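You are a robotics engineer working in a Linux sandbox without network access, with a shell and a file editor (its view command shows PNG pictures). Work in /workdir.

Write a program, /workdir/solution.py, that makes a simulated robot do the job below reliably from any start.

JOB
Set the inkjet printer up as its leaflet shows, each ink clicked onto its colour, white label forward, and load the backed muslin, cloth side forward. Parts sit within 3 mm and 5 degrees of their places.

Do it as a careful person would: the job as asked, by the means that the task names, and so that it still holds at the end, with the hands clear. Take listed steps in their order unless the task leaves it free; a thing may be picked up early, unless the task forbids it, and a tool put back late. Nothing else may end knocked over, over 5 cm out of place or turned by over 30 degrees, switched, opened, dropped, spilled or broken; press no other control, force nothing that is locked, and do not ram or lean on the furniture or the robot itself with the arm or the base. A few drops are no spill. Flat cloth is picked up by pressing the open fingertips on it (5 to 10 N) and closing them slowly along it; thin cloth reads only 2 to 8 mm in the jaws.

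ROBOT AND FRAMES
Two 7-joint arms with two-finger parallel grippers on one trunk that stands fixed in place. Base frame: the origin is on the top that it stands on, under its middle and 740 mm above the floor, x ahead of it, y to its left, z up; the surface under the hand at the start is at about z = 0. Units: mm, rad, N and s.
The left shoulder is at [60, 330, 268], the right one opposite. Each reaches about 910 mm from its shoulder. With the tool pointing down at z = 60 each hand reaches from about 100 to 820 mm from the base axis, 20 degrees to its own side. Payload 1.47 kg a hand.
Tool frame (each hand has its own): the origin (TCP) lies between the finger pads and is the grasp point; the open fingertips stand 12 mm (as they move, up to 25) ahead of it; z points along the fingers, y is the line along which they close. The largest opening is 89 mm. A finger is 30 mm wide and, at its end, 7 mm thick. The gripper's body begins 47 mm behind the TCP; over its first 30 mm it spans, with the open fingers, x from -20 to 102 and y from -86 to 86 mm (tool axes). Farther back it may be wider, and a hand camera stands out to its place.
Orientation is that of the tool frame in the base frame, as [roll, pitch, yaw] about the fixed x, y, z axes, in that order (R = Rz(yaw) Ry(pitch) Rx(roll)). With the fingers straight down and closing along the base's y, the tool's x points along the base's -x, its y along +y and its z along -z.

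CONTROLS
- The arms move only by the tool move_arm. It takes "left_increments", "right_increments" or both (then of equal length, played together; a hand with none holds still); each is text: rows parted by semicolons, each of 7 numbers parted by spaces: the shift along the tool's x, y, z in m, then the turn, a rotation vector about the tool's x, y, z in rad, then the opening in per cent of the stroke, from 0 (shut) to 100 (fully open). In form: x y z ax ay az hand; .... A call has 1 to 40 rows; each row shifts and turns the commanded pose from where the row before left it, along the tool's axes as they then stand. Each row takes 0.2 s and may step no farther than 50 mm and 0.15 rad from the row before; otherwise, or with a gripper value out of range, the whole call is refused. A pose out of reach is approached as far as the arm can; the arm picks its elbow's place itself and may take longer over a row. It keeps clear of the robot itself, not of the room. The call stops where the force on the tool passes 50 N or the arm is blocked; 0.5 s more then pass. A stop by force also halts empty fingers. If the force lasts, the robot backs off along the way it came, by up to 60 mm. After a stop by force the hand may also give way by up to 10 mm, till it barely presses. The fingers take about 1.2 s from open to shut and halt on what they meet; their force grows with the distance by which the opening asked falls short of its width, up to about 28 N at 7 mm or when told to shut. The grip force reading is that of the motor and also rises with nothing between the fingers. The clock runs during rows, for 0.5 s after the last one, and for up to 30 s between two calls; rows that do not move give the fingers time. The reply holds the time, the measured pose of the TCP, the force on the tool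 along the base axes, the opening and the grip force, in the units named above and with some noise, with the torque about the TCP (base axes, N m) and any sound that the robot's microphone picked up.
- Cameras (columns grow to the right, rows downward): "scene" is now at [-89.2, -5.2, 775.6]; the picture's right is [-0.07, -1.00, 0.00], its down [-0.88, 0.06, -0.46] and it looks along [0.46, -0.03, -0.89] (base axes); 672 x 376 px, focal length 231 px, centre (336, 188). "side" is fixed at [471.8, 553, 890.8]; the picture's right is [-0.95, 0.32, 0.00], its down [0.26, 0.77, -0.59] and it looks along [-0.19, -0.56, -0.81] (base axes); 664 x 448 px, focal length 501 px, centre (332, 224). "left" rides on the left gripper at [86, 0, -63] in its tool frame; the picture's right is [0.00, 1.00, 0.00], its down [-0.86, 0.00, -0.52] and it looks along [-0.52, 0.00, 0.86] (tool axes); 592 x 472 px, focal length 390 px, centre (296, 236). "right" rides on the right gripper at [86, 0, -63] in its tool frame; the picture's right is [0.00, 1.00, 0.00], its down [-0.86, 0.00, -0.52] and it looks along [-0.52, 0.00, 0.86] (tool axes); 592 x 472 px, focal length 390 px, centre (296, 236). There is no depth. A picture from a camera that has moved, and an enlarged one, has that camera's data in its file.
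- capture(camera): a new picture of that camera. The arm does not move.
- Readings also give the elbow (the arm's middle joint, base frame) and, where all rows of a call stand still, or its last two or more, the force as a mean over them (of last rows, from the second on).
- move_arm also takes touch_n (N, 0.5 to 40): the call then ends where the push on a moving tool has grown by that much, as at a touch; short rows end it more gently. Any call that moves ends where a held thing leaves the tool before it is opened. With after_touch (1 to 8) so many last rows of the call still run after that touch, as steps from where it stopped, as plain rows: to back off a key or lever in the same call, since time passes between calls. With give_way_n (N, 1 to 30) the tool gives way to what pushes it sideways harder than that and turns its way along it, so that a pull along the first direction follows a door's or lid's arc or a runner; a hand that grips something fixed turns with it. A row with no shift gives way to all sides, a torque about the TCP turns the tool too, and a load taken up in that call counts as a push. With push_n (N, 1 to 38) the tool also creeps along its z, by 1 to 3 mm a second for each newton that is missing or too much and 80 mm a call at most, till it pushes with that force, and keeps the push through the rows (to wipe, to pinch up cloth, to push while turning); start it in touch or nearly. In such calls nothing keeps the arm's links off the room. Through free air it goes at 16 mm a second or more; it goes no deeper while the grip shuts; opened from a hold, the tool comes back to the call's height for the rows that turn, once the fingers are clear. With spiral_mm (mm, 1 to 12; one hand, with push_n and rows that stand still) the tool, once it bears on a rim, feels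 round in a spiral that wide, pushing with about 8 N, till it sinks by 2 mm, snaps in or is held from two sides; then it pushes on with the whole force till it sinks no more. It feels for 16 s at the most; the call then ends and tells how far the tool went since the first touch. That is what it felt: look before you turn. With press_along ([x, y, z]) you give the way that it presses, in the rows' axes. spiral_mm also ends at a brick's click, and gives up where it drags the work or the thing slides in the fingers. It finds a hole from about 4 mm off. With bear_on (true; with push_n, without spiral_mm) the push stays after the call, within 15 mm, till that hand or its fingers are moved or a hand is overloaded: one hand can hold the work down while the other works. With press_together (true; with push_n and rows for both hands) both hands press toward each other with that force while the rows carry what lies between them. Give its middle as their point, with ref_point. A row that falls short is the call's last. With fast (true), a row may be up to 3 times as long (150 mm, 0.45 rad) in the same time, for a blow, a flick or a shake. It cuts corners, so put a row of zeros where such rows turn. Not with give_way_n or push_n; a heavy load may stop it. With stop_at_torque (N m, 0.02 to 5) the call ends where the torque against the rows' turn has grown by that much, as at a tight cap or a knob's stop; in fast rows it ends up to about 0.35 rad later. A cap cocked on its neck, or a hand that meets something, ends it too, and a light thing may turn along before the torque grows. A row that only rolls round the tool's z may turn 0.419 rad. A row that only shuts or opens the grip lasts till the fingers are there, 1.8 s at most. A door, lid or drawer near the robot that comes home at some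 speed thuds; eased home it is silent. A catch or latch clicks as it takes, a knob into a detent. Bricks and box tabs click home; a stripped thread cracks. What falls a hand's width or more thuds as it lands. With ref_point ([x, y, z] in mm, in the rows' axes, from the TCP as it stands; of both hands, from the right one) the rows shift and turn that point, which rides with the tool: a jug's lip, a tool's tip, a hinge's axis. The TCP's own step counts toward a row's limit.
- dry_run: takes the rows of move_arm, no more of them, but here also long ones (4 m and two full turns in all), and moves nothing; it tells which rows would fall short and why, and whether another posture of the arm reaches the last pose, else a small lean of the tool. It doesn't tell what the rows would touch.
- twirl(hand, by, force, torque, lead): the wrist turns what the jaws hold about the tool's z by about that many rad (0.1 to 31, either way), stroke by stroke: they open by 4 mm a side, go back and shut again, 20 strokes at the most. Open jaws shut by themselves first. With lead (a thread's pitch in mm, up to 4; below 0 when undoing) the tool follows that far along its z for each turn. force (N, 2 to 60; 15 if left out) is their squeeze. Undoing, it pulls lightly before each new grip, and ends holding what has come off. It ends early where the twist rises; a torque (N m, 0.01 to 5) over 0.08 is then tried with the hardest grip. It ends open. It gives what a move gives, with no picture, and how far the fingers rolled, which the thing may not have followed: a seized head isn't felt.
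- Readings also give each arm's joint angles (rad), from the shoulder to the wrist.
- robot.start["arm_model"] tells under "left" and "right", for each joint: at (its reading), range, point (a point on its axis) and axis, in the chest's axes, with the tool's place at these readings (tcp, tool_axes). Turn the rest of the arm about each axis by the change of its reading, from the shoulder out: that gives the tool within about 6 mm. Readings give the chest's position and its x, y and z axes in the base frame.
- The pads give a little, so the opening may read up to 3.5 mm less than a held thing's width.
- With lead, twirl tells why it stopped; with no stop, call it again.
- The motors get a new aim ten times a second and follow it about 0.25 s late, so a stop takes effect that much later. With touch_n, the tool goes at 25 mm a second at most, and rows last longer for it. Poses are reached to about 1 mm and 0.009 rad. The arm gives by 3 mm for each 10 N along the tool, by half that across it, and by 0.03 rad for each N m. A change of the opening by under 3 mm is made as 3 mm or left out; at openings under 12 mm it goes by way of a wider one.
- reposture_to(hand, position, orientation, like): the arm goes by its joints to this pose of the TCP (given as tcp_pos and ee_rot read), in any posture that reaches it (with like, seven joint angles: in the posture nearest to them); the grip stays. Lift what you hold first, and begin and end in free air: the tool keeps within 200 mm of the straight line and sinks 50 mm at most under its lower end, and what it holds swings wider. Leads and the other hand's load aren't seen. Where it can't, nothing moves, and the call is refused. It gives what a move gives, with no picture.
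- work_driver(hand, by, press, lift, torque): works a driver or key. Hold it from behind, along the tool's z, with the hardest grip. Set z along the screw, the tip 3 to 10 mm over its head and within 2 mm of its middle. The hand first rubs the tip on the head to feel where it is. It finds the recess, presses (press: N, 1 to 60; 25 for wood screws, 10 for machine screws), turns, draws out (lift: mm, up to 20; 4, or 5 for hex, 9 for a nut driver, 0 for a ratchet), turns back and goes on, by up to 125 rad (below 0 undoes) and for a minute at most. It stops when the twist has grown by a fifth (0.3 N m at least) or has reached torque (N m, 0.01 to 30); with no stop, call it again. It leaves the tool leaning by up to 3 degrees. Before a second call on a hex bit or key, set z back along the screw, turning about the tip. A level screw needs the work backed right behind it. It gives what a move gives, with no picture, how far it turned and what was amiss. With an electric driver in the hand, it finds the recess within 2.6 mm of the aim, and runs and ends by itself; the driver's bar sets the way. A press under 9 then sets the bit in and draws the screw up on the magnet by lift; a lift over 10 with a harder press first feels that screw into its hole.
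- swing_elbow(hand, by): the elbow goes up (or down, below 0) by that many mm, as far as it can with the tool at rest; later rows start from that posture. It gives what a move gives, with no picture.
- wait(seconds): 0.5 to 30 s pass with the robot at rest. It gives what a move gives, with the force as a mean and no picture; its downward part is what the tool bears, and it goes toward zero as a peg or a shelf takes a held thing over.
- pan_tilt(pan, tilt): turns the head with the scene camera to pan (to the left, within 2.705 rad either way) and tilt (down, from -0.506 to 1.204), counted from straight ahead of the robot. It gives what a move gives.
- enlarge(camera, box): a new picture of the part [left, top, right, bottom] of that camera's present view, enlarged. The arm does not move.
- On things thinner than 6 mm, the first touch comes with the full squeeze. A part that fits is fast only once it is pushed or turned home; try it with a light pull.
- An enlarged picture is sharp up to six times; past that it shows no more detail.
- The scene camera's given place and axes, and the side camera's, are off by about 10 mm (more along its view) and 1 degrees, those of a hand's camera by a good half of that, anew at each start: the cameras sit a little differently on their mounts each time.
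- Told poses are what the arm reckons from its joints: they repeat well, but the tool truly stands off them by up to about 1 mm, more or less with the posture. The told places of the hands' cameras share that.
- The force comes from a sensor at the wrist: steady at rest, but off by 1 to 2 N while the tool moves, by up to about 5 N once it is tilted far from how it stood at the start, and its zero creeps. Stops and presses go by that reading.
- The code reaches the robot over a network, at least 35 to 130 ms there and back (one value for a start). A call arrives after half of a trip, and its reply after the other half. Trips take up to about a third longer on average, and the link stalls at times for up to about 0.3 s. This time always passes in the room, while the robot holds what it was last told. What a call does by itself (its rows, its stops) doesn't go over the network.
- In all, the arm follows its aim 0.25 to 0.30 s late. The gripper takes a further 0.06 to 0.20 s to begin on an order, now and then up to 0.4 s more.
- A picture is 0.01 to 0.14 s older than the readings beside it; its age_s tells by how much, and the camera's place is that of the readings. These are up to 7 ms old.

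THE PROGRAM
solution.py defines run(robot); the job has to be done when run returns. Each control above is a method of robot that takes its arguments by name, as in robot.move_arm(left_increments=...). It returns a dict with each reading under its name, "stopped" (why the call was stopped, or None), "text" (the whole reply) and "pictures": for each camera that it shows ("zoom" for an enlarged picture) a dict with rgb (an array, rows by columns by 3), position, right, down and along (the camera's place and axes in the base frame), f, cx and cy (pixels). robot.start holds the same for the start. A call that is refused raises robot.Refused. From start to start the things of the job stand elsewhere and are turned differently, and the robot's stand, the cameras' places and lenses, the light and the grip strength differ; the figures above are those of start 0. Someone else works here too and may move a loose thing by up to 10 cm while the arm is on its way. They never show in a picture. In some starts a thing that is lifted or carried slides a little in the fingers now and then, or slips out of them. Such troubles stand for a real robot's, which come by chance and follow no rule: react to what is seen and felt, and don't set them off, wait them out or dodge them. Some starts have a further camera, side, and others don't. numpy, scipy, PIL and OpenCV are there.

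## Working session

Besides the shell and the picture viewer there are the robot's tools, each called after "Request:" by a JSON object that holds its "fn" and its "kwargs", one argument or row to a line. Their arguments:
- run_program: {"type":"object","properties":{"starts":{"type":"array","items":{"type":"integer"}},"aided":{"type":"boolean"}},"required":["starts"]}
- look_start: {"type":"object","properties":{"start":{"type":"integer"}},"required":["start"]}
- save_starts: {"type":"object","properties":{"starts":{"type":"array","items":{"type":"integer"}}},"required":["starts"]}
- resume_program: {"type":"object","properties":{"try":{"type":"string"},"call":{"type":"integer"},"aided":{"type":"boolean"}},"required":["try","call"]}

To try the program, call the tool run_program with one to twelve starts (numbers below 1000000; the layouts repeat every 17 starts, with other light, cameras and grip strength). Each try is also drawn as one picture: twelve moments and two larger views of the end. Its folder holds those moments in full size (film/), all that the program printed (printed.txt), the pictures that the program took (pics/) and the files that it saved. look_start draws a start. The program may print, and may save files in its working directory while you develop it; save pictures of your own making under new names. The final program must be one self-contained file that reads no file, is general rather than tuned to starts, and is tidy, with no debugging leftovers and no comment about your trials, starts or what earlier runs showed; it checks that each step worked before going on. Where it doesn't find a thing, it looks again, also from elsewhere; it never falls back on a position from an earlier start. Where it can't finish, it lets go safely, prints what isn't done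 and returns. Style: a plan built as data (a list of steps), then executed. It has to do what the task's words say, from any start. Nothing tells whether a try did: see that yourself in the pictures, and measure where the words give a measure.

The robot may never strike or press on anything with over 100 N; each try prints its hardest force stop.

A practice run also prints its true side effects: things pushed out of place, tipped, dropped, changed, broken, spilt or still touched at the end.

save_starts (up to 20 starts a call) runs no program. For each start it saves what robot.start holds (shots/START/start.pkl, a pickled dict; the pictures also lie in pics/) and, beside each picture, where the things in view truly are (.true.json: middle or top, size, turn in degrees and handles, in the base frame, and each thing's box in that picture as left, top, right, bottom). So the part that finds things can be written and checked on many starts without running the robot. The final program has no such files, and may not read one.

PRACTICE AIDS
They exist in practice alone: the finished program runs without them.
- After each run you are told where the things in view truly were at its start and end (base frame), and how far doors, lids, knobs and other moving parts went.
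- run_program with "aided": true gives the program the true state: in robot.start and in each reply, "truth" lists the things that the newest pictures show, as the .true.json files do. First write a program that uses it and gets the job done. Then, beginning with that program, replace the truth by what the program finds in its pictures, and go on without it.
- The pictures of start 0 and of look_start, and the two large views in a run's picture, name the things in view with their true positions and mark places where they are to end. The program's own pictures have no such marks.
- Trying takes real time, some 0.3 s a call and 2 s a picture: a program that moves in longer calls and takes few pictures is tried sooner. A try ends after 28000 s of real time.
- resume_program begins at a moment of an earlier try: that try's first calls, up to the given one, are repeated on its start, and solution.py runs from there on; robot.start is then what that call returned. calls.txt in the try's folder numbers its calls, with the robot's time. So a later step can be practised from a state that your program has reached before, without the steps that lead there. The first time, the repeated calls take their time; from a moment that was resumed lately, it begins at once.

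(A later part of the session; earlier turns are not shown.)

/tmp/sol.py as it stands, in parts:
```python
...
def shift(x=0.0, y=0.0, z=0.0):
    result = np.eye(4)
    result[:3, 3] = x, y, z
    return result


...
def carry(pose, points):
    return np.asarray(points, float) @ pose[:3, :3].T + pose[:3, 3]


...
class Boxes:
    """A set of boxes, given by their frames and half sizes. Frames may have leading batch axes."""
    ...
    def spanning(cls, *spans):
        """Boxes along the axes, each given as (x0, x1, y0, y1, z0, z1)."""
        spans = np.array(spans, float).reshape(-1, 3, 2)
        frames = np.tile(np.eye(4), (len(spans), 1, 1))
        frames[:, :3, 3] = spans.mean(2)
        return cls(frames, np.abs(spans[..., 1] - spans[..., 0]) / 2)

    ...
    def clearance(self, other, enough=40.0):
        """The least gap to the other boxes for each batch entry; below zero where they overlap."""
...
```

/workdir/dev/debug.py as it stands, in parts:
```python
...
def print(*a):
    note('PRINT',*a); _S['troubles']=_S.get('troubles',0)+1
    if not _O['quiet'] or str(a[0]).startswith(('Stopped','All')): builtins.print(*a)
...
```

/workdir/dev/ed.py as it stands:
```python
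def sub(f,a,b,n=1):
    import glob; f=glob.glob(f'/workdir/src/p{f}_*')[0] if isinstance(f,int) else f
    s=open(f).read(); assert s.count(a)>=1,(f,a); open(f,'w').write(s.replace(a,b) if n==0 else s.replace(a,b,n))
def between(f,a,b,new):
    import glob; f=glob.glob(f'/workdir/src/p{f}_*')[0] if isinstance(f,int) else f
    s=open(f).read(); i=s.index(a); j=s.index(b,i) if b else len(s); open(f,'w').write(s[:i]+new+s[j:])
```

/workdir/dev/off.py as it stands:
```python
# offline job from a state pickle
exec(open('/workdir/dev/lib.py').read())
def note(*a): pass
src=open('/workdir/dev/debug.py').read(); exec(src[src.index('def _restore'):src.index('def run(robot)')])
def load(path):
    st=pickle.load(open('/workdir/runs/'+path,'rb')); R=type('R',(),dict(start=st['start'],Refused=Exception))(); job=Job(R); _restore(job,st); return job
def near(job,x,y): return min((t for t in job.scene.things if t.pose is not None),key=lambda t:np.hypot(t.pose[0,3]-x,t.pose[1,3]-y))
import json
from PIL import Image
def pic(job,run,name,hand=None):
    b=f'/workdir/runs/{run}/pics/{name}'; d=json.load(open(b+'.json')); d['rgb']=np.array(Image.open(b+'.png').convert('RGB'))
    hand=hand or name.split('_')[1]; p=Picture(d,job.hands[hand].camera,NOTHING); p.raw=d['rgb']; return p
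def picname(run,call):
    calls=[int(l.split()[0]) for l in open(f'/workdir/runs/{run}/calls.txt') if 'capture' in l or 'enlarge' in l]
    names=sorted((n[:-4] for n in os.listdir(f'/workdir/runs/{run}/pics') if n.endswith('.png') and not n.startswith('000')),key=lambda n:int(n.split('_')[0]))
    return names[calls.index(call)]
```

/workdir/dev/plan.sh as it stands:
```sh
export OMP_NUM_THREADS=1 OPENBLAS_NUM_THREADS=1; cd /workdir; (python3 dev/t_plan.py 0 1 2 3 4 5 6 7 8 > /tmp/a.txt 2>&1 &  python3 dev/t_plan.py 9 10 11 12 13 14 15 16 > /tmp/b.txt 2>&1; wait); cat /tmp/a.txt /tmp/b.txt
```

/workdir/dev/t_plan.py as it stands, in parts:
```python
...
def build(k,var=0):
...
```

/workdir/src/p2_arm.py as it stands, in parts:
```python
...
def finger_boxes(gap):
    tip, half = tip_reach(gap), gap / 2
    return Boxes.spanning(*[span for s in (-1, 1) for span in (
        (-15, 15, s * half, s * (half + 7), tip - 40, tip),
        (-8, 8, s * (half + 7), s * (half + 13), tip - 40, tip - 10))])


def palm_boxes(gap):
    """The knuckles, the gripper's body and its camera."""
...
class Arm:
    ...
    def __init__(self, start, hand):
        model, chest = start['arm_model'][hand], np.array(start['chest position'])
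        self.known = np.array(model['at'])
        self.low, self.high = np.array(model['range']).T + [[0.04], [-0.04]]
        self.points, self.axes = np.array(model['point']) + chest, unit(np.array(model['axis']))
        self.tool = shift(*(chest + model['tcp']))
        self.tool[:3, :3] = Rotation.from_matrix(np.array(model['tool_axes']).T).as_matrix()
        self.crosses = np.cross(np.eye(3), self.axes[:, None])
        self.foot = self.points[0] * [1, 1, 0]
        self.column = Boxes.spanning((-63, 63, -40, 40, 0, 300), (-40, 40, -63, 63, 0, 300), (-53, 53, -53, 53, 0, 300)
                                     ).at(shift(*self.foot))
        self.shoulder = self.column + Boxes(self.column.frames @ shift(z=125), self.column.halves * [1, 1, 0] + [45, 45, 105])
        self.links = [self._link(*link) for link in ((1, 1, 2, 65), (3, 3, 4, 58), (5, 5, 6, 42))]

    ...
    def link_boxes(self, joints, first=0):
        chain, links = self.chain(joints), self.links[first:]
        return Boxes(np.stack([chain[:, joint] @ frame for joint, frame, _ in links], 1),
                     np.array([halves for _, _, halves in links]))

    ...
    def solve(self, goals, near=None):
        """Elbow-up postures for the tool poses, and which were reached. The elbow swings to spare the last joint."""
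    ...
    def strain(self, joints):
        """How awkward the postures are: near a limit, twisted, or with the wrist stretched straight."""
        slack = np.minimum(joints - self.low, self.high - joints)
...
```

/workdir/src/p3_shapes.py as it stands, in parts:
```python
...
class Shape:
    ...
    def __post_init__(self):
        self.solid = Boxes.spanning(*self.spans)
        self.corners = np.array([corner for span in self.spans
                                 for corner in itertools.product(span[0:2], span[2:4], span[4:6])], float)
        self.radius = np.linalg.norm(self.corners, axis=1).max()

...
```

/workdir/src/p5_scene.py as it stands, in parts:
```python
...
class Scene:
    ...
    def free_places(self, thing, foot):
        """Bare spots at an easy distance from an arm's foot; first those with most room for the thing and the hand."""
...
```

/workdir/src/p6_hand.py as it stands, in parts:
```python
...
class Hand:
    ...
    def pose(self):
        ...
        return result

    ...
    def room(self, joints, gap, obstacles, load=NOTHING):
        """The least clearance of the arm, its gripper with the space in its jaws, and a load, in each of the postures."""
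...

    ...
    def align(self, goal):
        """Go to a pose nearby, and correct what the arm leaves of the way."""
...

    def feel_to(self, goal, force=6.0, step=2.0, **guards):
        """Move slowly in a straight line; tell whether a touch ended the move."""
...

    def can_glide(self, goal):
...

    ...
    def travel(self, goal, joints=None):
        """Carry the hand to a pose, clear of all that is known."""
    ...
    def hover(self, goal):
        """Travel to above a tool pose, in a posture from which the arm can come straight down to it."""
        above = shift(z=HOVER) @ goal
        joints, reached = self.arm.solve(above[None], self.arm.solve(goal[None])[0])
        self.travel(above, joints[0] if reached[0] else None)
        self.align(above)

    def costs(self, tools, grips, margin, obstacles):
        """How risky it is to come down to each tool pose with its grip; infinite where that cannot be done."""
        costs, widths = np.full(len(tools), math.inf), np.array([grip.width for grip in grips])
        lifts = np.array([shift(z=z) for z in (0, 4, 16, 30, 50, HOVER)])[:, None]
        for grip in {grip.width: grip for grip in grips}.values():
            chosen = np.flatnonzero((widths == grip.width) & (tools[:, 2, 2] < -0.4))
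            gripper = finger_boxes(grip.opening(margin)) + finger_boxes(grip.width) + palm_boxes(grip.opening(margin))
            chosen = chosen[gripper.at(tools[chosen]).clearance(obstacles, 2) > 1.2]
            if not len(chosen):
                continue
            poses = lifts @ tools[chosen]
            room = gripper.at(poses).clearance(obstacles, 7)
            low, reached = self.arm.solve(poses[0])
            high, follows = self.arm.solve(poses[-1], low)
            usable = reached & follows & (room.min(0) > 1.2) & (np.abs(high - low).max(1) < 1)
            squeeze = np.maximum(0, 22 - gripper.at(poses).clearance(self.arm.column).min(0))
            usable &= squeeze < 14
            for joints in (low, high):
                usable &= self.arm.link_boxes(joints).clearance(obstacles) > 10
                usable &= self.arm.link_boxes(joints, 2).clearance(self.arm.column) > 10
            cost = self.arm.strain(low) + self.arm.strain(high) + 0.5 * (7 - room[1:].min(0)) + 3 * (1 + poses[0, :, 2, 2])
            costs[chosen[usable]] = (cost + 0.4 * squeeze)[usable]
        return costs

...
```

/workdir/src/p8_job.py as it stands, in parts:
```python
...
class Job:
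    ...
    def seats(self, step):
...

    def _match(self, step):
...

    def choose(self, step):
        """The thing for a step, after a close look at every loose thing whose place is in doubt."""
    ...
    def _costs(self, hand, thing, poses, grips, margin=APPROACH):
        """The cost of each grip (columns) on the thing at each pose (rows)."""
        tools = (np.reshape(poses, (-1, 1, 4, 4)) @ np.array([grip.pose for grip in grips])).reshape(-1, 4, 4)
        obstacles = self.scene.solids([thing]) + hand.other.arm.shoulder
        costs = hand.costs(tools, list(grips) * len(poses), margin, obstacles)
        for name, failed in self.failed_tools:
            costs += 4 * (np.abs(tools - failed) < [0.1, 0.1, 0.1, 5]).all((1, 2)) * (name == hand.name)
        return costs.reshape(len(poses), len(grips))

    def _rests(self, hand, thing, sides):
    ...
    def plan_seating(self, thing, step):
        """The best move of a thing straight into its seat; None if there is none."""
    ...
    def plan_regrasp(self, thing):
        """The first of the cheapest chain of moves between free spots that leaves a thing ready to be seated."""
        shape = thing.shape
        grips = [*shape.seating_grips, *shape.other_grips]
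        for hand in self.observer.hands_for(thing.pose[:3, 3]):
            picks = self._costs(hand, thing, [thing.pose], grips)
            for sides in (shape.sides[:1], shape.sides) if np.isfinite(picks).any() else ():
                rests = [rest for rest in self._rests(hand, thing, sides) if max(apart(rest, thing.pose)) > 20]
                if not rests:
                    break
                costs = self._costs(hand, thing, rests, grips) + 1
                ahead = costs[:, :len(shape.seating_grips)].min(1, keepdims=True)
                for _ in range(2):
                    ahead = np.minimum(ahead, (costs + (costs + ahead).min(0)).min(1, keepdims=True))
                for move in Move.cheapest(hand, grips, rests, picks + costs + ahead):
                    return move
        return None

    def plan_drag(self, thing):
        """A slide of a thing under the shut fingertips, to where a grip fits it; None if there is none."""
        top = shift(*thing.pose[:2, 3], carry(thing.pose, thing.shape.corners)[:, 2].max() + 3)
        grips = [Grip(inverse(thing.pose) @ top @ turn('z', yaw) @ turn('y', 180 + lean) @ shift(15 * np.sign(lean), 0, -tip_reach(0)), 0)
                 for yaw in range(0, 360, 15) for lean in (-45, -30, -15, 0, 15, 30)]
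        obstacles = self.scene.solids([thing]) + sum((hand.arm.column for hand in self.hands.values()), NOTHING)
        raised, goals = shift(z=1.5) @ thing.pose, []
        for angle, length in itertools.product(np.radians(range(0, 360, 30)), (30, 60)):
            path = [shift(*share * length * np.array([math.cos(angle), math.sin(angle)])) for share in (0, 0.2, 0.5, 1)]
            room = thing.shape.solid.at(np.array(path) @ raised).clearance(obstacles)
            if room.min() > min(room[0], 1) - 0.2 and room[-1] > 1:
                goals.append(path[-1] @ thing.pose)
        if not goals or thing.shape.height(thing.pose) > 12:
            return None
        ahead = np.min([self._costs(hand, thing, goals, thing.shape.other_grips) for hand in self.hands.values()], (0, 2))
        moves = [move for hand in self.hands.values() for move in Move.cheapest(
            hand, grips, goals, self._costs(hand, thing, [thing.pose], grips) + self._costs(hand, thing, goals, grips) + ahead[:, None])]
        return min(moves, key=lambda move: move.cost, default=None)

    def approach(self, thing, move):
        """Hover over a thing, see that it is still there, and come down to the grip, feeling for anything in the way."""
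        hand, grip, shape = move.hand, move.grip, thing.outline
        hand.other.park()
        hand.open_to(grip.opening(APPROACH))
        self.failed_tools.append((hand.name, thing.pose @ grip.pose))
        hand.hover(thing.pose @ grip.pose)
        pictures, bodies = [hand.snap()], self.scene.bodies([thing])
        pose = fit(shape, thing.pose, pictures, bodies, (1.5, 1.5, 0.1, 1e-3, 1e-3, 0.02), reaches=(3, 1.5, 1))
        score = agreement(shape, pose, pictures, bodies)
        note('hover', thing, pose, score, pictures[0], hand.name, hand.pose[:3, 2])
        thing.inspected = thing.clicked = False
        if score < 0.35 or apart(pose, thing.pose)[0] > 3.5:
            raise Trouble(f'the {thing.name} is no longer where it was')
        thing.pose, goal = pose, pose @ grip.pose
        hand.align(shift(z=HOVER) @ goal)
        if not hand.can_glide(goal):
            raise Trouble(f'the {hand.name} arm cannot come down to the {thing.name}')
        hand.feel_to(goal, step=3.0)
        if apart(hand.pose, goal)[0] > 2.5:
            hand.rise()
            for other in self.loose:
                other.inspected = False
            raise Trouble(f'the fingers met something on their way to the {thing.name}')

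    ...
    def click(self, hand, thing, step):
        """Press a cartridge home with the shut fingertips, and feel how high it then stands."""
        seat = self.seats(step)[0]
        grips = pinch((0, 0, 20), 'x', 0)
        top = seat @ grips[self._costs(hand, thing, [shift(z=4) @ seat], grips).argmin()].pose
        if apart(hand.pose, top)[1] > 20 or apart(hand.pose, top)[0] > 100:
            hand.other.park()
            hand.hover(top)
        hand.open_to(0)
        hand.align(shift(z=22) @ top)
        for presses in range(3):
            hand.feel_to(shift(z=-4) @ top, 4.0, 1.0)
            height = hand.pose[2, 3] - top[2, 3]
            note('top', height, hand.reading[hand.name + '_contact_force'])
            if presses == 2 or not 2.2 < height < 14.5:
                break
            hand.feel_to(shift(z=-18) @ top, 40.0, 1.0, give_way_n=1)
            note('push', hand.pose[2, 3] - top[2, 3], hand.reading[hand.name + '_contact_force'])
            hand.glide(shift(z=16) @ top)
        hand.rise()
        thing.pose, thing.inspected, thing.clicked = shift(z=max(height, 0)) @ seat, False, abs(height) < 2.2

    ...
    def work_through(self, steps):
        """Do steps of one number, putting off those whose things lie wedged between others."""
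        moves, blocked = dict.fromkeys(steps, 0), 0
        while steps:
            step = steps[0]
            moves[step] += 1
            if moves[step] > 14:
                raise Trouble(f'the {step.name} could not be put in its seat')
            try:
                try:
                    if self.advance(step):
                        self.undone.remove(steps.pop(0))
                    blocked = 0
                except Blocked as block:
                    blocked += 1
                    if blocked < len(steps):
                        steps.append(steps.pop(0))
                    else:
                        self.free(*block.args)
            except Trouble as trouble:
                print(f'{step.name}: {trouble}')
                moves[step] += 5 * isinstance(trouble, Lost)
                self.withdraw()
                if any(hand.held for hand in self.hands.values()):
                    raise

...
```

```bash
cd /workdir && ls runs/026_start18/*.pkl | tr '\n' ' '; cat > dev/t12.py <<'E'
exec(open('/workdir/dev/off.py').read())
def d(P): return f"({P[0,3]:.0f},{P[1,3]:.0f},{P[2,3]:.0f}) x{P[:3,0].round(2)} y{P[:3,1].round(2)}"
for st in (428,464,506,546,586):
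    try: job=load(f'026_start18/state{st}.pkl')
    except Exception as e: print(e); continue
    step=[s for s in PLAN if s.name=='grey ink'][0]; thing=job._match(step)
    print(st,d(thing.pose),[p.tolist() for p in job.scene.free_places(thing,job.hands['right'].arm.foot)])
    for n in range(3):
        m=job.plan_seating(thing,step)
        if m: print('  seat'); break
        m=job.plan_regrasp(thing)
        if not m: print('  X'); break
        print('  ',m.hand.name,round(m.cost,1),m.grip.width,'pick z',(thing.pose@m.grip.pose)[:3,2],'->',d(m.goal),(m.goal@m.grip.pose)[:3,2]); thing.pose=m.goal
E
python3 dev/t12.py
```

```text
runs/026_start18/state355.pkl runs/026_start18/state419.pkl runs/026_start18/state428.pkl runs/026_start18/state464.pkl runs/026_start18/state506.pkl runs/026_start18/state546.pkl runs/026_start18/state586.pkl runs/026_start18/state608.pkl runs/026_start18/state630.pkl runs/026_start18/state652.pkl runs/026_start18/state674.pkl 428 (169,-52,7) x[ 0. -0.  1.] y[0.83 0.56 0.  ] [[155.0, -100.0, 0.0], [245.0, -115.0, 6.0], [245.0, -55.0, 6.0], [305.0, -55.0, 6.0]]
   right 14.7 40 pick z [ 0.21  0.14 -0.97] -> (245,-115,13) x[-0.  0.  1.] y[-0.87 -0.5   0.  ] [-0.22 -0.13 -0.97]
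   right 8.6 42 pick z [ 0.13 -0.22 -0.97] -> (245,-115,13) x[ 0. -0.  1.] y[0.5  0.87 0.  ] [-0.22  0.13 -0.97]
   right 5.6 42 pick z [ 0.75 -0.43 -0.5 ] -> (305,-55,26) x[ 0.87 -0.5   0.  ] y[0.5  0.87 0.  ] [-0.43  0.25 -0.87]
464 (246,-115,15) x[0. 0. 1.] y[-0.87 -0.5   0.  ] [[155.0, -100.0, 0.0], [245.0, -115.0, 6.0], [245.0, -55.0, 6.0], [305.0, -55.0, 6.0]]
   right 8.4 42 pick z [ 0.13 -0.23 -0.97] -> (245,-115,13) x[ 0. -0.  1.] y[0.5  0.87 0.  ] [-0.22  0.13 -0.97]
   right 5.6 42 pick z [ 0.75 -0.43 -0.5 ] -> (305,-55,26) x[ 0.87 -0.5   0.  ] y[0.5  0.87 0.  ] [-0.43  0.25 -0.87]
  seat
506 (245,-115,13) x[-0.  0.  1.] y[ 0.49  0.87 -0.  ] [[155.0, -100.0, 0.0], [245.0, -115.0, 6.0], [245.0, -55.0, 6.0], [305.0, -55.0, 6.0]]
   right 15.5 40 pick z [-0.12 -0.23 -0.97] -> (245,-115,13) x[-0. -0.  1.] y[ 0.87 -0.5   0.  ] [-0.22  0.13 -0.97]
   right 10.5 40 pick z [-0.22  0.13 -0.97] -> (245,-115,13) x[ 0. -0.  1.] y[0.5  0.87 0.  ] [-0.13 -0.22 -0.97]
   right 5.6 42 pick z [ 0.75 -0.43 -0.5 ] -> (305,-55,26) x[ 0.87 -0.5   0.  ] y[0.5  0.87 0.  ] [-0.43  0.25 -0.87]
546 (244,-115,13) x[0. 0. 1.] y[ 0.87 -0.5  -0.  ] [[155.0, -100.0, 0.0], [245.0, -115.0, 6.0], [245.0, -55.0, 6.0], [305.0, -55.0, 6.0]]
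   right 10.3 40 pick z [ 0.75 -0.43 -0.5 ] -> (155,-100,21) x[0.87 0.5  0.  ] y[-0.  0. -1.] [-0.43 -0.25 -0.87]
   right 5.1 14 pick z [ 0.25 -0.43 -0.87] -> (245,-55,26) x[0. 1. 0.] y[-1.  0.  0.] [-0.87  0.   -0.5 ]
  seat
586 (245,-115,14) x[-0.  0.  1.] y[0.49 0.87 0.  ] [[155.0, -100.0, 0.0], [245.0, -115.0, 6.0], [245.0, -55.0, 6.0], [305.0, -55.0, 6.0]]
   right 5.4 42 pick z [ 0.76 -0.43 -0.5 ] -> (305,-55,26) x[ 0.87 -0.5   0.  ] y[0.5  0.87 0.  ] [-0.43  0.25 -0.87]
  seat
```

```bash
cd /workdir && cat > dev/t12.py <<'E'
exec(open('/workdir/dev/off.py').read())
job=load('026_start18/state586.pkl')
step=[s for s in PLAN if s.name=='grey ink'][0]; thing=job._match(step); m=job.plan_regrasp(thing); h=m.hand
for z in (0,20,40,70):
    T=shift(z=z)@thing.pose@m.grip.pose; q,r=h.arm.solve(T[None])
    print(z,q,(finger_boxes(50)+palm_boxes(50)).at(T[None]).clearance(TRUNK,100),h.arm.link_boxes(q).clearance(TRUNK,100),h.arm.link_boxes(q,2).clearance(h.arm.column,100),carry(T,[0,0,-247]))
E
python3 dev/t12.py; sed -n '/^60[0-7] /p' runs/026_start18/moves.txt | cut -c1-220; grep -c . runs/026_start18/moves.txt; grep -h "cannot come\|no clear way\|refused swing" runs/01[78]*/log.txt runs/024*/log.txt | cut -c1-170
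```

```text
0 [[ 1.52  0.29  0.01  2.6  -0.99  1.18  2.91]] [41.5] [10.67] [100.] [ 46.78  -2.6  156.73]
20 [[ 1.53  0.21  0.01  2.62 -0.96  1.22  2.86]] [41.5] [16.3] [100.] [ 46.78  -2.6  176.73]
40 [[ 1.54  0.14  0.01  2.64 -0.94  1.25  2.8 ]] [55.12] [21.49] [100.] [ 46.78  -2.6  196.73]
70 [[ 1.55  0.03  0.01  2.65 -0.9   1.31  2.73]] [59.22] [31.55] [100.] [ 46.78  -2.6  226.73]
600 move r 1r [-0.3 0.1 -0.3] [-0.01 -0. 0. ] g56 -> [234.1, -108.0, 103.4] [-3.138, -1.049, -0.524] F[0.0, -0.2, -0.3] gap49.9 q[ 1.4 0.04 0.16 2.65 -0.91 1.31 2.73]
602 move r 1r [-0.7 0.6 -1. ] [ 0. -0. -0.] g56 -> [232.4, -108.0, 103.2] [3.131, -1.044, -0.51] F[-0.3, -0.4, -0.6] gap49.9 q[ 1.4 0.03 0.16 2.64 -0.9 1.31 2.72]
603 move r 1r [ 0.2 -0.2 0.2] [0.01 0. 0. ] g56 -> [232.4, -108.1, 103.2] [-3.138, -1.049, -0.513] F[-0.3, -0.1, -0.1] gap49.9 q[ 1.4 0.03 0.17 2.65 -0.91 1.31 2.73]
604 move r 1r [ 0.2 -0.3 0.2] [-0.01 -0. 0. ] g56 -> [233.4, -107.4, 103.0] [-3.136, -1.047, -0.524] F[-0.4, 0.1, -0.4] gap49.9 q[ 1.4 0.04 0.16 2.64 -0.9 1.31 2.73]
605 move r 1r [ 0.1 0.8 -0.4] [ 0. 0. -0.] g56 -> [232.6, -108.5, 103.1] [-3.138, -1.049, -0.522] F[-0.5, -0.1, -0.4] gap49.9 q[ 1.4 0.03 0.16 2.65 -0.9 1.31 2.74]
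607 repo r [ 259.4 -445. 400. ] -> [258.9, -445.6, 400.5] [-3.141, -0.002, -0.529] F[-0.6, -0.2, -0.4] gap49.9 q[-0.52 -0.79 -0. 2.18 -0. 1.74 0.01]
242
508 873s PRINT feed roller: the right hand has no clear way
557 940s PRINT feed roller: the right hand has no clear way
608 1008s PRINT feed roller: the right hand has no clear way
659 1075s PRINT feed roller: the right hand has no clear way
710 1140s PRINT feed roller: the right hand has no clear way
761 1205s PRINT feed roller: the right hand has no clear way
812 1269s PRINT feed roller: the right hand has no clear way
863 1334s PRINT feed roller: the right hand has no clear way
914 1400s PRINT feed roller: the right hand has no clear way
965 1464s PRINT feed roller: the right hand has no clear way
379 702s refused swing [0.29, -0.05, -0.01, 1.79, -0.01, 1.4, -0.11] [1.34, 0.68, -0.0, 1.4, -0.0, 1.06, -0.23] [ 505.6 -201.78 334.92] [207.11 290.61 113.73]
380 710s PRINT feed roller: the left hand has no clear way
380 710s PRINT feed roller: the left hand has no clear way
380 710s PRINT feed roller: the left hand has no clear way
380 710s PRINT feed roller: the left hand has no clear way
380 710s PRINT feed roller: the left hand has no clear way
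380 710s PRINT feed roller: the left hand has no clear way
380 710s PRINT feed roller: the left hand has no clear way
380 710s PRINT feed roller: the left hand has no clear way
380 710s PRINT feed roller: the left hand has no clear way
380 710s PRINT feed roller: the left hand has no clear way
73 116s refused swing [-1.4, -0.54, -0.04, 2.28, -0.04, 1.21, 0.15] [-1.73, -1.55, -0.02, 2.77, 0.28, 1.7, -0.89] [ 100.17 -695.59 336.93] [ 107.68 -468.86 304.38]
361 652s refused swing [-1.51, -0.55, 0.02, 2.39, -0.11, 1.14, 0.64] [-1.53, -1.62, -0.01, 2.79, 0.16, 1.63, -0.45] [ 67.57 -687.22 297.13] [ 105.36 -470.9 304.38]
514 1066s refused swing [-1.51, -0.55, 0.02, 2.39, -0.11, 1.14, 0.64] [-1.53, -1.62, -0.01, 2.79, 0.16, 1.63, -0.45] [ 67.33 -687.01 298.15] [ 105.36 -470.9 304.38]
651 1378s refused swing [-1.51, -0.55, 0.02, 2.39, -0.11, 1.14, 0.64] [-1.53, -1.62, -0.01, 2.79, 0.16, 1.63, -0.45] [ 66.75 -687.61 298. ] [ 105.36 -470.9 304.38]
824 1815s refused swing [-1.5, -0.55, 0.02, 2.39, -0.11, 1.14, 0.64] [-1.53, -1.62, -0.01, 2.79, 0.16, 1.63, -0.45] [ 67.53 -687.19 297.84] [ 105.36 -470.9 304.38]
985 2244s refused swing [-1.51, -0.55, 0.02, 2.39, -0.11, 1.14, 0.64] [-1.53, -1.62, -0.01, 2.79, 0.16, 1.63, -0.45] [ 67.57 -688.11 298.16] [ 105.36 -470.9 304.38]
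1129 2620s refused swing [-1.5, -0.55, 0.02, 2.39, -0.12, 1.14, 0.65] [-1.53, -1.62, -0.01, 2.79, 0.16, 1.63, -0.45] [ 67.73 -686.66 297.68] [ 105.36 -470.9 304.38]
1407 3256s refused swing [-1.5, -0.55, 0.02, 2.39, -0.11, 1.14, 0.64] [-1.53, -1.62, -0.01, 2.79, 0.16, 1.63, -0.45] [ 69.2 -687.52 297.97] [ 105.36 -470.9 304.38]
1553 3642s refused swing [-1.51, -0.55, 0.02, 2.39, -0.11, 1.14, 0.64] [-1.53, -1.62, -0.01, 2.79, 0.16, 1.63, -0.45] [ 68.03 -687.64 297.31] [ 105.36 -470.9 304.38]
1682 3930s refused swing [-1.51, -0.55, 0.02, 2.39, -0.11, 1.14, 0.64] [-1.53, -1.62, -0.01, 2.79, 0.16, 1.63, -0.45] [ 67.03 -687.14 297.11] [ 105.36 -470.9 304.38]
1828 4334s refused swing [-1.51, -0.55, 0.02, 2.39, -0.11, 1.14, 0.64] [-1.53, -1.62, -0.01, 2.79, 0.16, 1.63, -0.45] [ 68.11 -687.98 297.75] [ 105.36 -470.9 304.38]
1990 4753s refused swing [-1.51, -0.55, 0.02, 2.39, -0.11, 1.14, 0.64] [-1.53, -1.62, -0.01, 2.79, 0.16, 1.63, -0.45] [ 67.92 -687.16 298.51] [ 105.36 -470.9 304.38]
2141 5146s refused swing [-1.5, -0.55, 0.02, 2.39, -0.11, 1.14, 0.64] [-1.53, -1.62, -0.01, 2.79, 0.16, 1.63, -0.45] [ 67.8 -687.62 298.04] [ 105.36 -470.9 304.38]
2306 5573s refused swing [-1.5, -0.55, 0.02, 2.39, -0.11, 1.14, 0.64] [-1.53, -1.62, -0.01, 2.79, 0.16, 1.63, -0.45] [ 67.72 -687.16 297.81] [ 105.36 -470.9 304.38]
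530 766s refused swing [-2.09, 0.08, 0.84, 2.62, 0.19, 1.49, -2.96] [-1.76, -0.28, -0.0, 2.72, 0.44, 1.1, 0.57] [ 152.65 -429.75 98.65] [ 91.38 -575.75 105.24]
1005 1408s refused swing [-0.03, -0.45, 0.02, 2.85, 0.35, 1.19, 0.46] [-0.53, 0.07, -0.0, 2.59, 0.88, 1.33, -2.72] [ 238.92 -264.32 106.5 ] [ 350. -303.41 104.85]
577 853s refused swing [0.45, -0.76, 0.02, 3.02, -0.19, 1.09, 2.5] [-1.69, -0.53, 0.0, 2.8, 0.33, 0.92, -1.9] [ 234.69 -283.09 105.66] [ 75.94 -610. 139.69]
1204 1734s refused swing [-1.44, -0.32, -0.07, 3.01, 0.75, 1.34, -2.78] [0.01, -0.02, -0.0, 2.41, 0.01, 1.27, 0.01] [ 221.2 -404.5 102.02] [ 339.29 -325. 111.14]
```

```bash
cd /workdir && cat > /tmp/e.py <<'E'
exec(open('/workdir/dev/ed.py').read())
sub(8,"self._costs(hand, thing, goals, thing.shape.other_grips) for","self._costs(hand, thing, goals, thing.shape.grips) for")
sub(8,"""        shape = thing.shape
        grips = [*shape.seating_grips, *shape.other_grips]
""","""        shape, grips = thing.shape, thing.shape.grips
""")
sub(3,"        self.solid = Boxes.spanning(*self.spans)\n","        self.solid, self.grips = Boxes.spanning(*self.spans), [*self.seating_grips, *self.other_grips]\n")
between(6,"            squeeze = np.maximum(0, 22","        return costs\n",
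'''            squeeze = np.maximum(0, 22 - gripper.at(poses).clearance(self.arm.column + TRUNK).min(0))
            for joints in (low, high):
                links, wrist = self.arm.link_boxes(joints), self.arm.link_boxes(joints, 2)
                gaps = [links.clearance(obstacles), links.clearance(TRUNK) - 14, wrist.clearance(self.arm.column)]
                squeeze = np.maximum(squeeze, 24 - np.min(gaps, 0))
            usable &= squeeze < 14
            cost = self.arm.strain(low) + self.arm.strain(high) + 0.5 * (7 - room[1:].min(0)) + 3 * (1 + poses[0, :, 2, 2])
            costs[chosen[usable]] = (cost + 0.4 * squeeze)[usable]
''')
sub(6,"""        self.travel(above, joints[0] if reached[0] else None)
        self.align(above)
""","""        self.travel(above, joints[0] if reached[0] else None)
""")
sub(8,"hand.feel_to(shift(z=-18) @ top, 40.0","hand.feel_to(shift(z=-24) @ top, 40.0")
sub(8,"""        if not hand.can_glide(goal):
""","""        if not hand.can_glide(goal):
            self.failed_tools += 5 * self.failed_tools[-1:]
""")
sub(8,"""        moves, blocked = dict.fromkeys(steps, 0), 0
""","""        moves, blocked = dict.fromkeys(steps, 0), 0
        with contextlib.suppress(Trouble):
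            steps = sorted(steps, key=lambda step: self.choose(step).pose[2, 2] < 0.9)
""")
sub(8,'''"""Do steps of one number, putting off those whose things lie wedged between others."""''','''"""Do steps of one number: first those whose things stand upright, last those whose things lie wedged."""''')
E
python3 /tmp/e.py; sh dev/plan.sh
```

```text
0: feed:R3 wast:r9>R0 prin:L1 blac:L0 grey:r4>R0 blue:r5>L0 pink:r10>r5>L0 yell:R1 red :r10>r6>L0 cove:R0 shee:L1 musl:R0  13s
1: feed:R3 wast:L0 prin:R1 blac:L2 grey:r21>r14>r5>L1 blue:R0 pink:r10>r5>R0 yell:r5>R0 red :r9>r5>R0 cove:L0 shee:L1 musl:L0  20s
2: feed:R3 wast:R0 prin:L1 blac:L0 grey:r14>r6>R1 blue:L0 pink:R1 yell:r10>r5>R0 red :r9>r6>L0 cove:R0 shee:L1 musl:L0  15s
3: feed:L3 wast:L0 prin:R1 blac:R0 grey:r6>R0 blue:r7>L1 pink:r7>R0 yell:dragr2>r10>R0 red :r5>R0 cove:L0 shee:L1 musl:L0  6s
4: feed:R3 wast:R0 prin:L1 blac:r9>r5>R0 grey:r7>R0 blue:L0 pink:r5>R0 yell:r9>r5>R0 red :r6>R0 cove:R0 shee:L1 musl:L0  13s
5: feed:L3 wast:R3 prin:L1 blac:r8>r5>L0 grey:dragX blue:r9>r5>L0 pink:r9>r5>L0 yell:r9>r6>L0 red :r10>r5>L0 grey:r3>L0 cove:L2 shee:L1 musl:L0  24s
6: feed:R3 wast:R2 prin:R2 blac:r3>L0 grey:r4>L0 blue:r9>r5>R1 pink:r7>R1 yell:r5>R1 red :r9>r6>R2 cove:L0 shee:R1 musl:R0  14s
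7: feed:R3 wast:R4 prin:R3 blac:r7>R0 grey:r10>r6>R0 blue:L0 pink:r5>L0 yell:r5>R0 red :r14>r5>R0 cove:L1 shee:L1 musl:L0  14s
8: feed:L3 wast:L0 prin:R1 blac:R0 grey:r11>r7>R1 blue:L1 pink:r10>r6>R0 yell:r11>L0 red :r10>r6>L0 cove:L2 shee:L1 musl:L0  17s
9: feed:R3 wast:L0 prin:L1 blac:L0 grey:r5>L0 blue:r6>L0 pink:r12>r5>L0 yell:r6>L0 red :r6>L0 cove:L1 shee:L1 musl:L0  9s
10: feed:L3 wast:R1 prin:L1 blac:L0 grey:r13>R0 blue:L3 pink:r9>r5>R1 yell:r10>r6>R0 red :r16>r6>R1 cove:dragl6>R4 shee:L1 musl:L0  18s
11: feed:L3 wast:R3 prin:L1 blac:r11>r5>R0 grey:r7>R0 blue:r5>R0 yell:r6>R0 red :r10>R0 cove:dragl6>R4 shee:L1 musl:L0  8s
12: feed:R3 wast:R3 prin:L1 blac:L0 grey:r18>r7>R1 blue:L0 pink:r12>r6>L0 yell:r7>L0 red :r10>r5>R0 cove:R0 shee:L1 musl:R0  15s
13: feed:R3 wast:R1 prin:R1 blac:r9>r5>R0 grey:r9>r5>R0 blue:r9>r6>L0 pink:r6>R0 yell:r10>r6>R0 red :r9>r6>R0 cove:R0 shee:L1 musl:R0  25s
14: feed:R3 wast:R0 prin:L1 blac:L0 grey:r10>R0 blue:r6>R0 pink:r12>L0 yell:r6>R1 red :r12>r6>R3 cove:R0 shee:L1 musl:L0  8s
15: feed:R3 wast:R1 prin:L1 blac:L2 grey:r4>R1 blue:r11>r7>R1 pink:r16>r7>L0 yell:r11>r7>L0 red :r11>r7>L0 cove:L3 shee:L1 musl:L0  21s
16: feed:R3 wast:R0 prin:L1 blac:r10>r6>R1 grey:r19>r7>R1 blue:L0 pink:r5>R0 yell:r8>r5>L0 red :r5>L0 cove:R0 shee:L1 musl:L0  17s
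```

```bash
cd /workdir && cat > dev/t12.py <<'E'
exec(open('/workdir/dev/t_plan.py').read().split("if __name__")[0])
for k in (10,11,5,9):
    job=build(k,k); t=[t for t in job.scene.things if t.shape is COVER][0]; s=[s for s in PLAN if s.shape is COVER][0]
    print(k,t.pose[:3,3],yaw(t.pose),job.seats(s)[0][:3,3],yaw(job.seats(s)[0]))
    for h in job.hands.values():
        g=COVER.seating_grips
        print(h.name,job._costs(h,t,[t.pose],g)[0],job._costs(h,t,job.seats(s),g,RELEASE).min(0))
        T=t.pose@np.array([x.pose for x in g]); print('   col',(finger_boxes(22)+palm_boxes(22)).at(T).clearance(job.hands['left'].arm.column,100))
E
python3 dev/t12.py
```

```text
10 [227. 320.  16.] -90.0 [271.4   47.42 100.5 ] 165.0
right [inf inf inf inf inf inf inf inf inf inf] [0.   0.   0.16 0.16 0.16 0.16 0.33 0.33 0.33 0.33]
   col [43.1 43.1 43.1 43.1 43.1 43.1 43.1 43.1 43.1 43.1]
left [inf inf inf inf inf inf inf inf inf inf] [0.   0.   0.12 0.12 0.12 0.12 0.26 0.26 0.26 0.26]
   col [43.1 43.1 43.1 43.1 43.1 43.1 43.1 43.1 43.1 43.1]
11 [227. 320.  16.] -90.0 [208.02  28.89 100.5 ] -93.0
right [inf inf inf inf inf inf inf inf inf inf] [0.   0.   0.09 0.12 0.12 0.09 0.22 0.8  0.8  0.22]
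   col [43.1 43.1 43.1 43.1 43.1 43.1 43.1 43.1 43.1 43.1]
left [inf inf inf inf inf inf inf inf inf inf] [0.   0.   0.11 0.21 0.21 0.11 0.24 0.94 0.94 0.24]
   col [43.1 43.1 43.1 43.1 43.1 43.1 43.1 43.1 43.1 43.1]
5 [276. 368.  16.] -96.00000000000001 [302.89  31.5  100.5 ] -14.0
right [ inf  inf  inf  inf 3.53 5.04  inf  inf 3.18 4.17] [0.   0.   0.16 0.16 0.16 0.16 0.32 0.32 0.32 0.32]
   col [91.19 91.19 92.41 92.41 89.04 89.04 93.22 93.22 87.68 87.68]
left [ inf  inf 1.67 1.67  inf  inf 1.25 1.26 5.51 5.57] [0.   0.   0.12 0.12 0.12 0.12 0.26 0.26 0.26 0.26]
   col [91.19 91.19 92.41 92.41 89.04 89.04 93.22 93.22 87.68 87.68]
9 [285. 441.  16.] -93.0 [325.24 138.31 100.5 ] 11.0
right [ inf  inf  inf  inf  inf  inf  inf  inf 4.97 5.93] [0.   0.   0.13 0.13 0.13 0.13 0.28 0.28 0.28 0.28]
   col [100.   100.   100.   100.    99.58  99.58 100.   100.    98.9   98.9 ]
left [1.54 1.54 0.58 0.58 2.44 2.44 0.32 0.32 2.59 2.59] [0.   0.   0.13 0.13 0.13 0.13 0.27 0.27 0.27 0.27]
   col [100.   100.   100.   100.    99.58  99.58 100.   100.    98.9   98.9 ]
```

```bash
cd /workdir && cat > /tmp/e.py <<'E'
exec(open('/workdir/dev/ed.py').read())
sub(8,"hand.other.arm.shoulder\n","hand.other.arm.column\n")
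sub(2,"[45, 45, 105]","[18, 18, 105]")
sub(6,"clearance(self.arm.column + TRUNK).min(0))","clearance(self.arm.column + self.other.arm.shoulder + TRUNK).min(0))")
E
python3 /tmp/e.py; python3 dev/t12.py | head -8; python3 dev/t_plan.py 10 11 1; echo "dict(cpu=700,troubles=10)" > dev/opts.txt
```

```text
10 [227. 320.  16.] -90.0 [271.4   47.42 100.5 ] 165.0
right [0.   1.41  inf  inf 0.1  0.9   inf  inf 0.63 0.67] [0.   0.   0.16 0.16 0.16 0.16 0.33 0.33 0.33 0.33]
   col [43.1 43.1 43.1 43.1 43.1 43.1 43.1 43.1 43.1 43.1]
left [inf inf inf inf inf inf inf inf inf inf] [0.   0.   0.12 0.12 0.12 0.12 0.26 0.26 0.26 0.26]
   col [43.1 43.1 43.1 43.1 43.1 43.1 43.1 43.1 43.1 43.1]
11 [227. 320.  16.] -90.0 [208.02  28.89 100.5 ] -93.0
right [0.   1.41  inf  inf 0.1  0.9   inf  inf 0.63  inf] [0.   0.   0.09 0.12 0.12 0.09 0.22 0.8  0.8  0.22]
   col [43.1 43.1 43.1 43.1 43.1 43.1 43.1 43.1 43.1 43.1]
10: feed:L3 wast:R1 prin:L1 blac:L0 grey:r13>R0 blue:L0 pink:r9>r5>R1 yell:r10>r6>R0 red :r16>r6>R1 cove:R0 shee:L1 musl:L0  18s
11: feed:L3 wast:R3 prin:L1 blac:r11>r5>R0 grey:r7>R0 blue:r5>R0 yell:r6>R0 red :r10>R0 cove:R0 shee:L1 musl:L0  8s
1: feed:R3 wast:L0 prin:R1 blac:R0 grey:r21>r14>r5>R0 blue:R0 pink:r10>r5>R0 yell:r5>R0 red :r9>r5>R0 cove:L0 shee:L1 musl:L0  20s
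```

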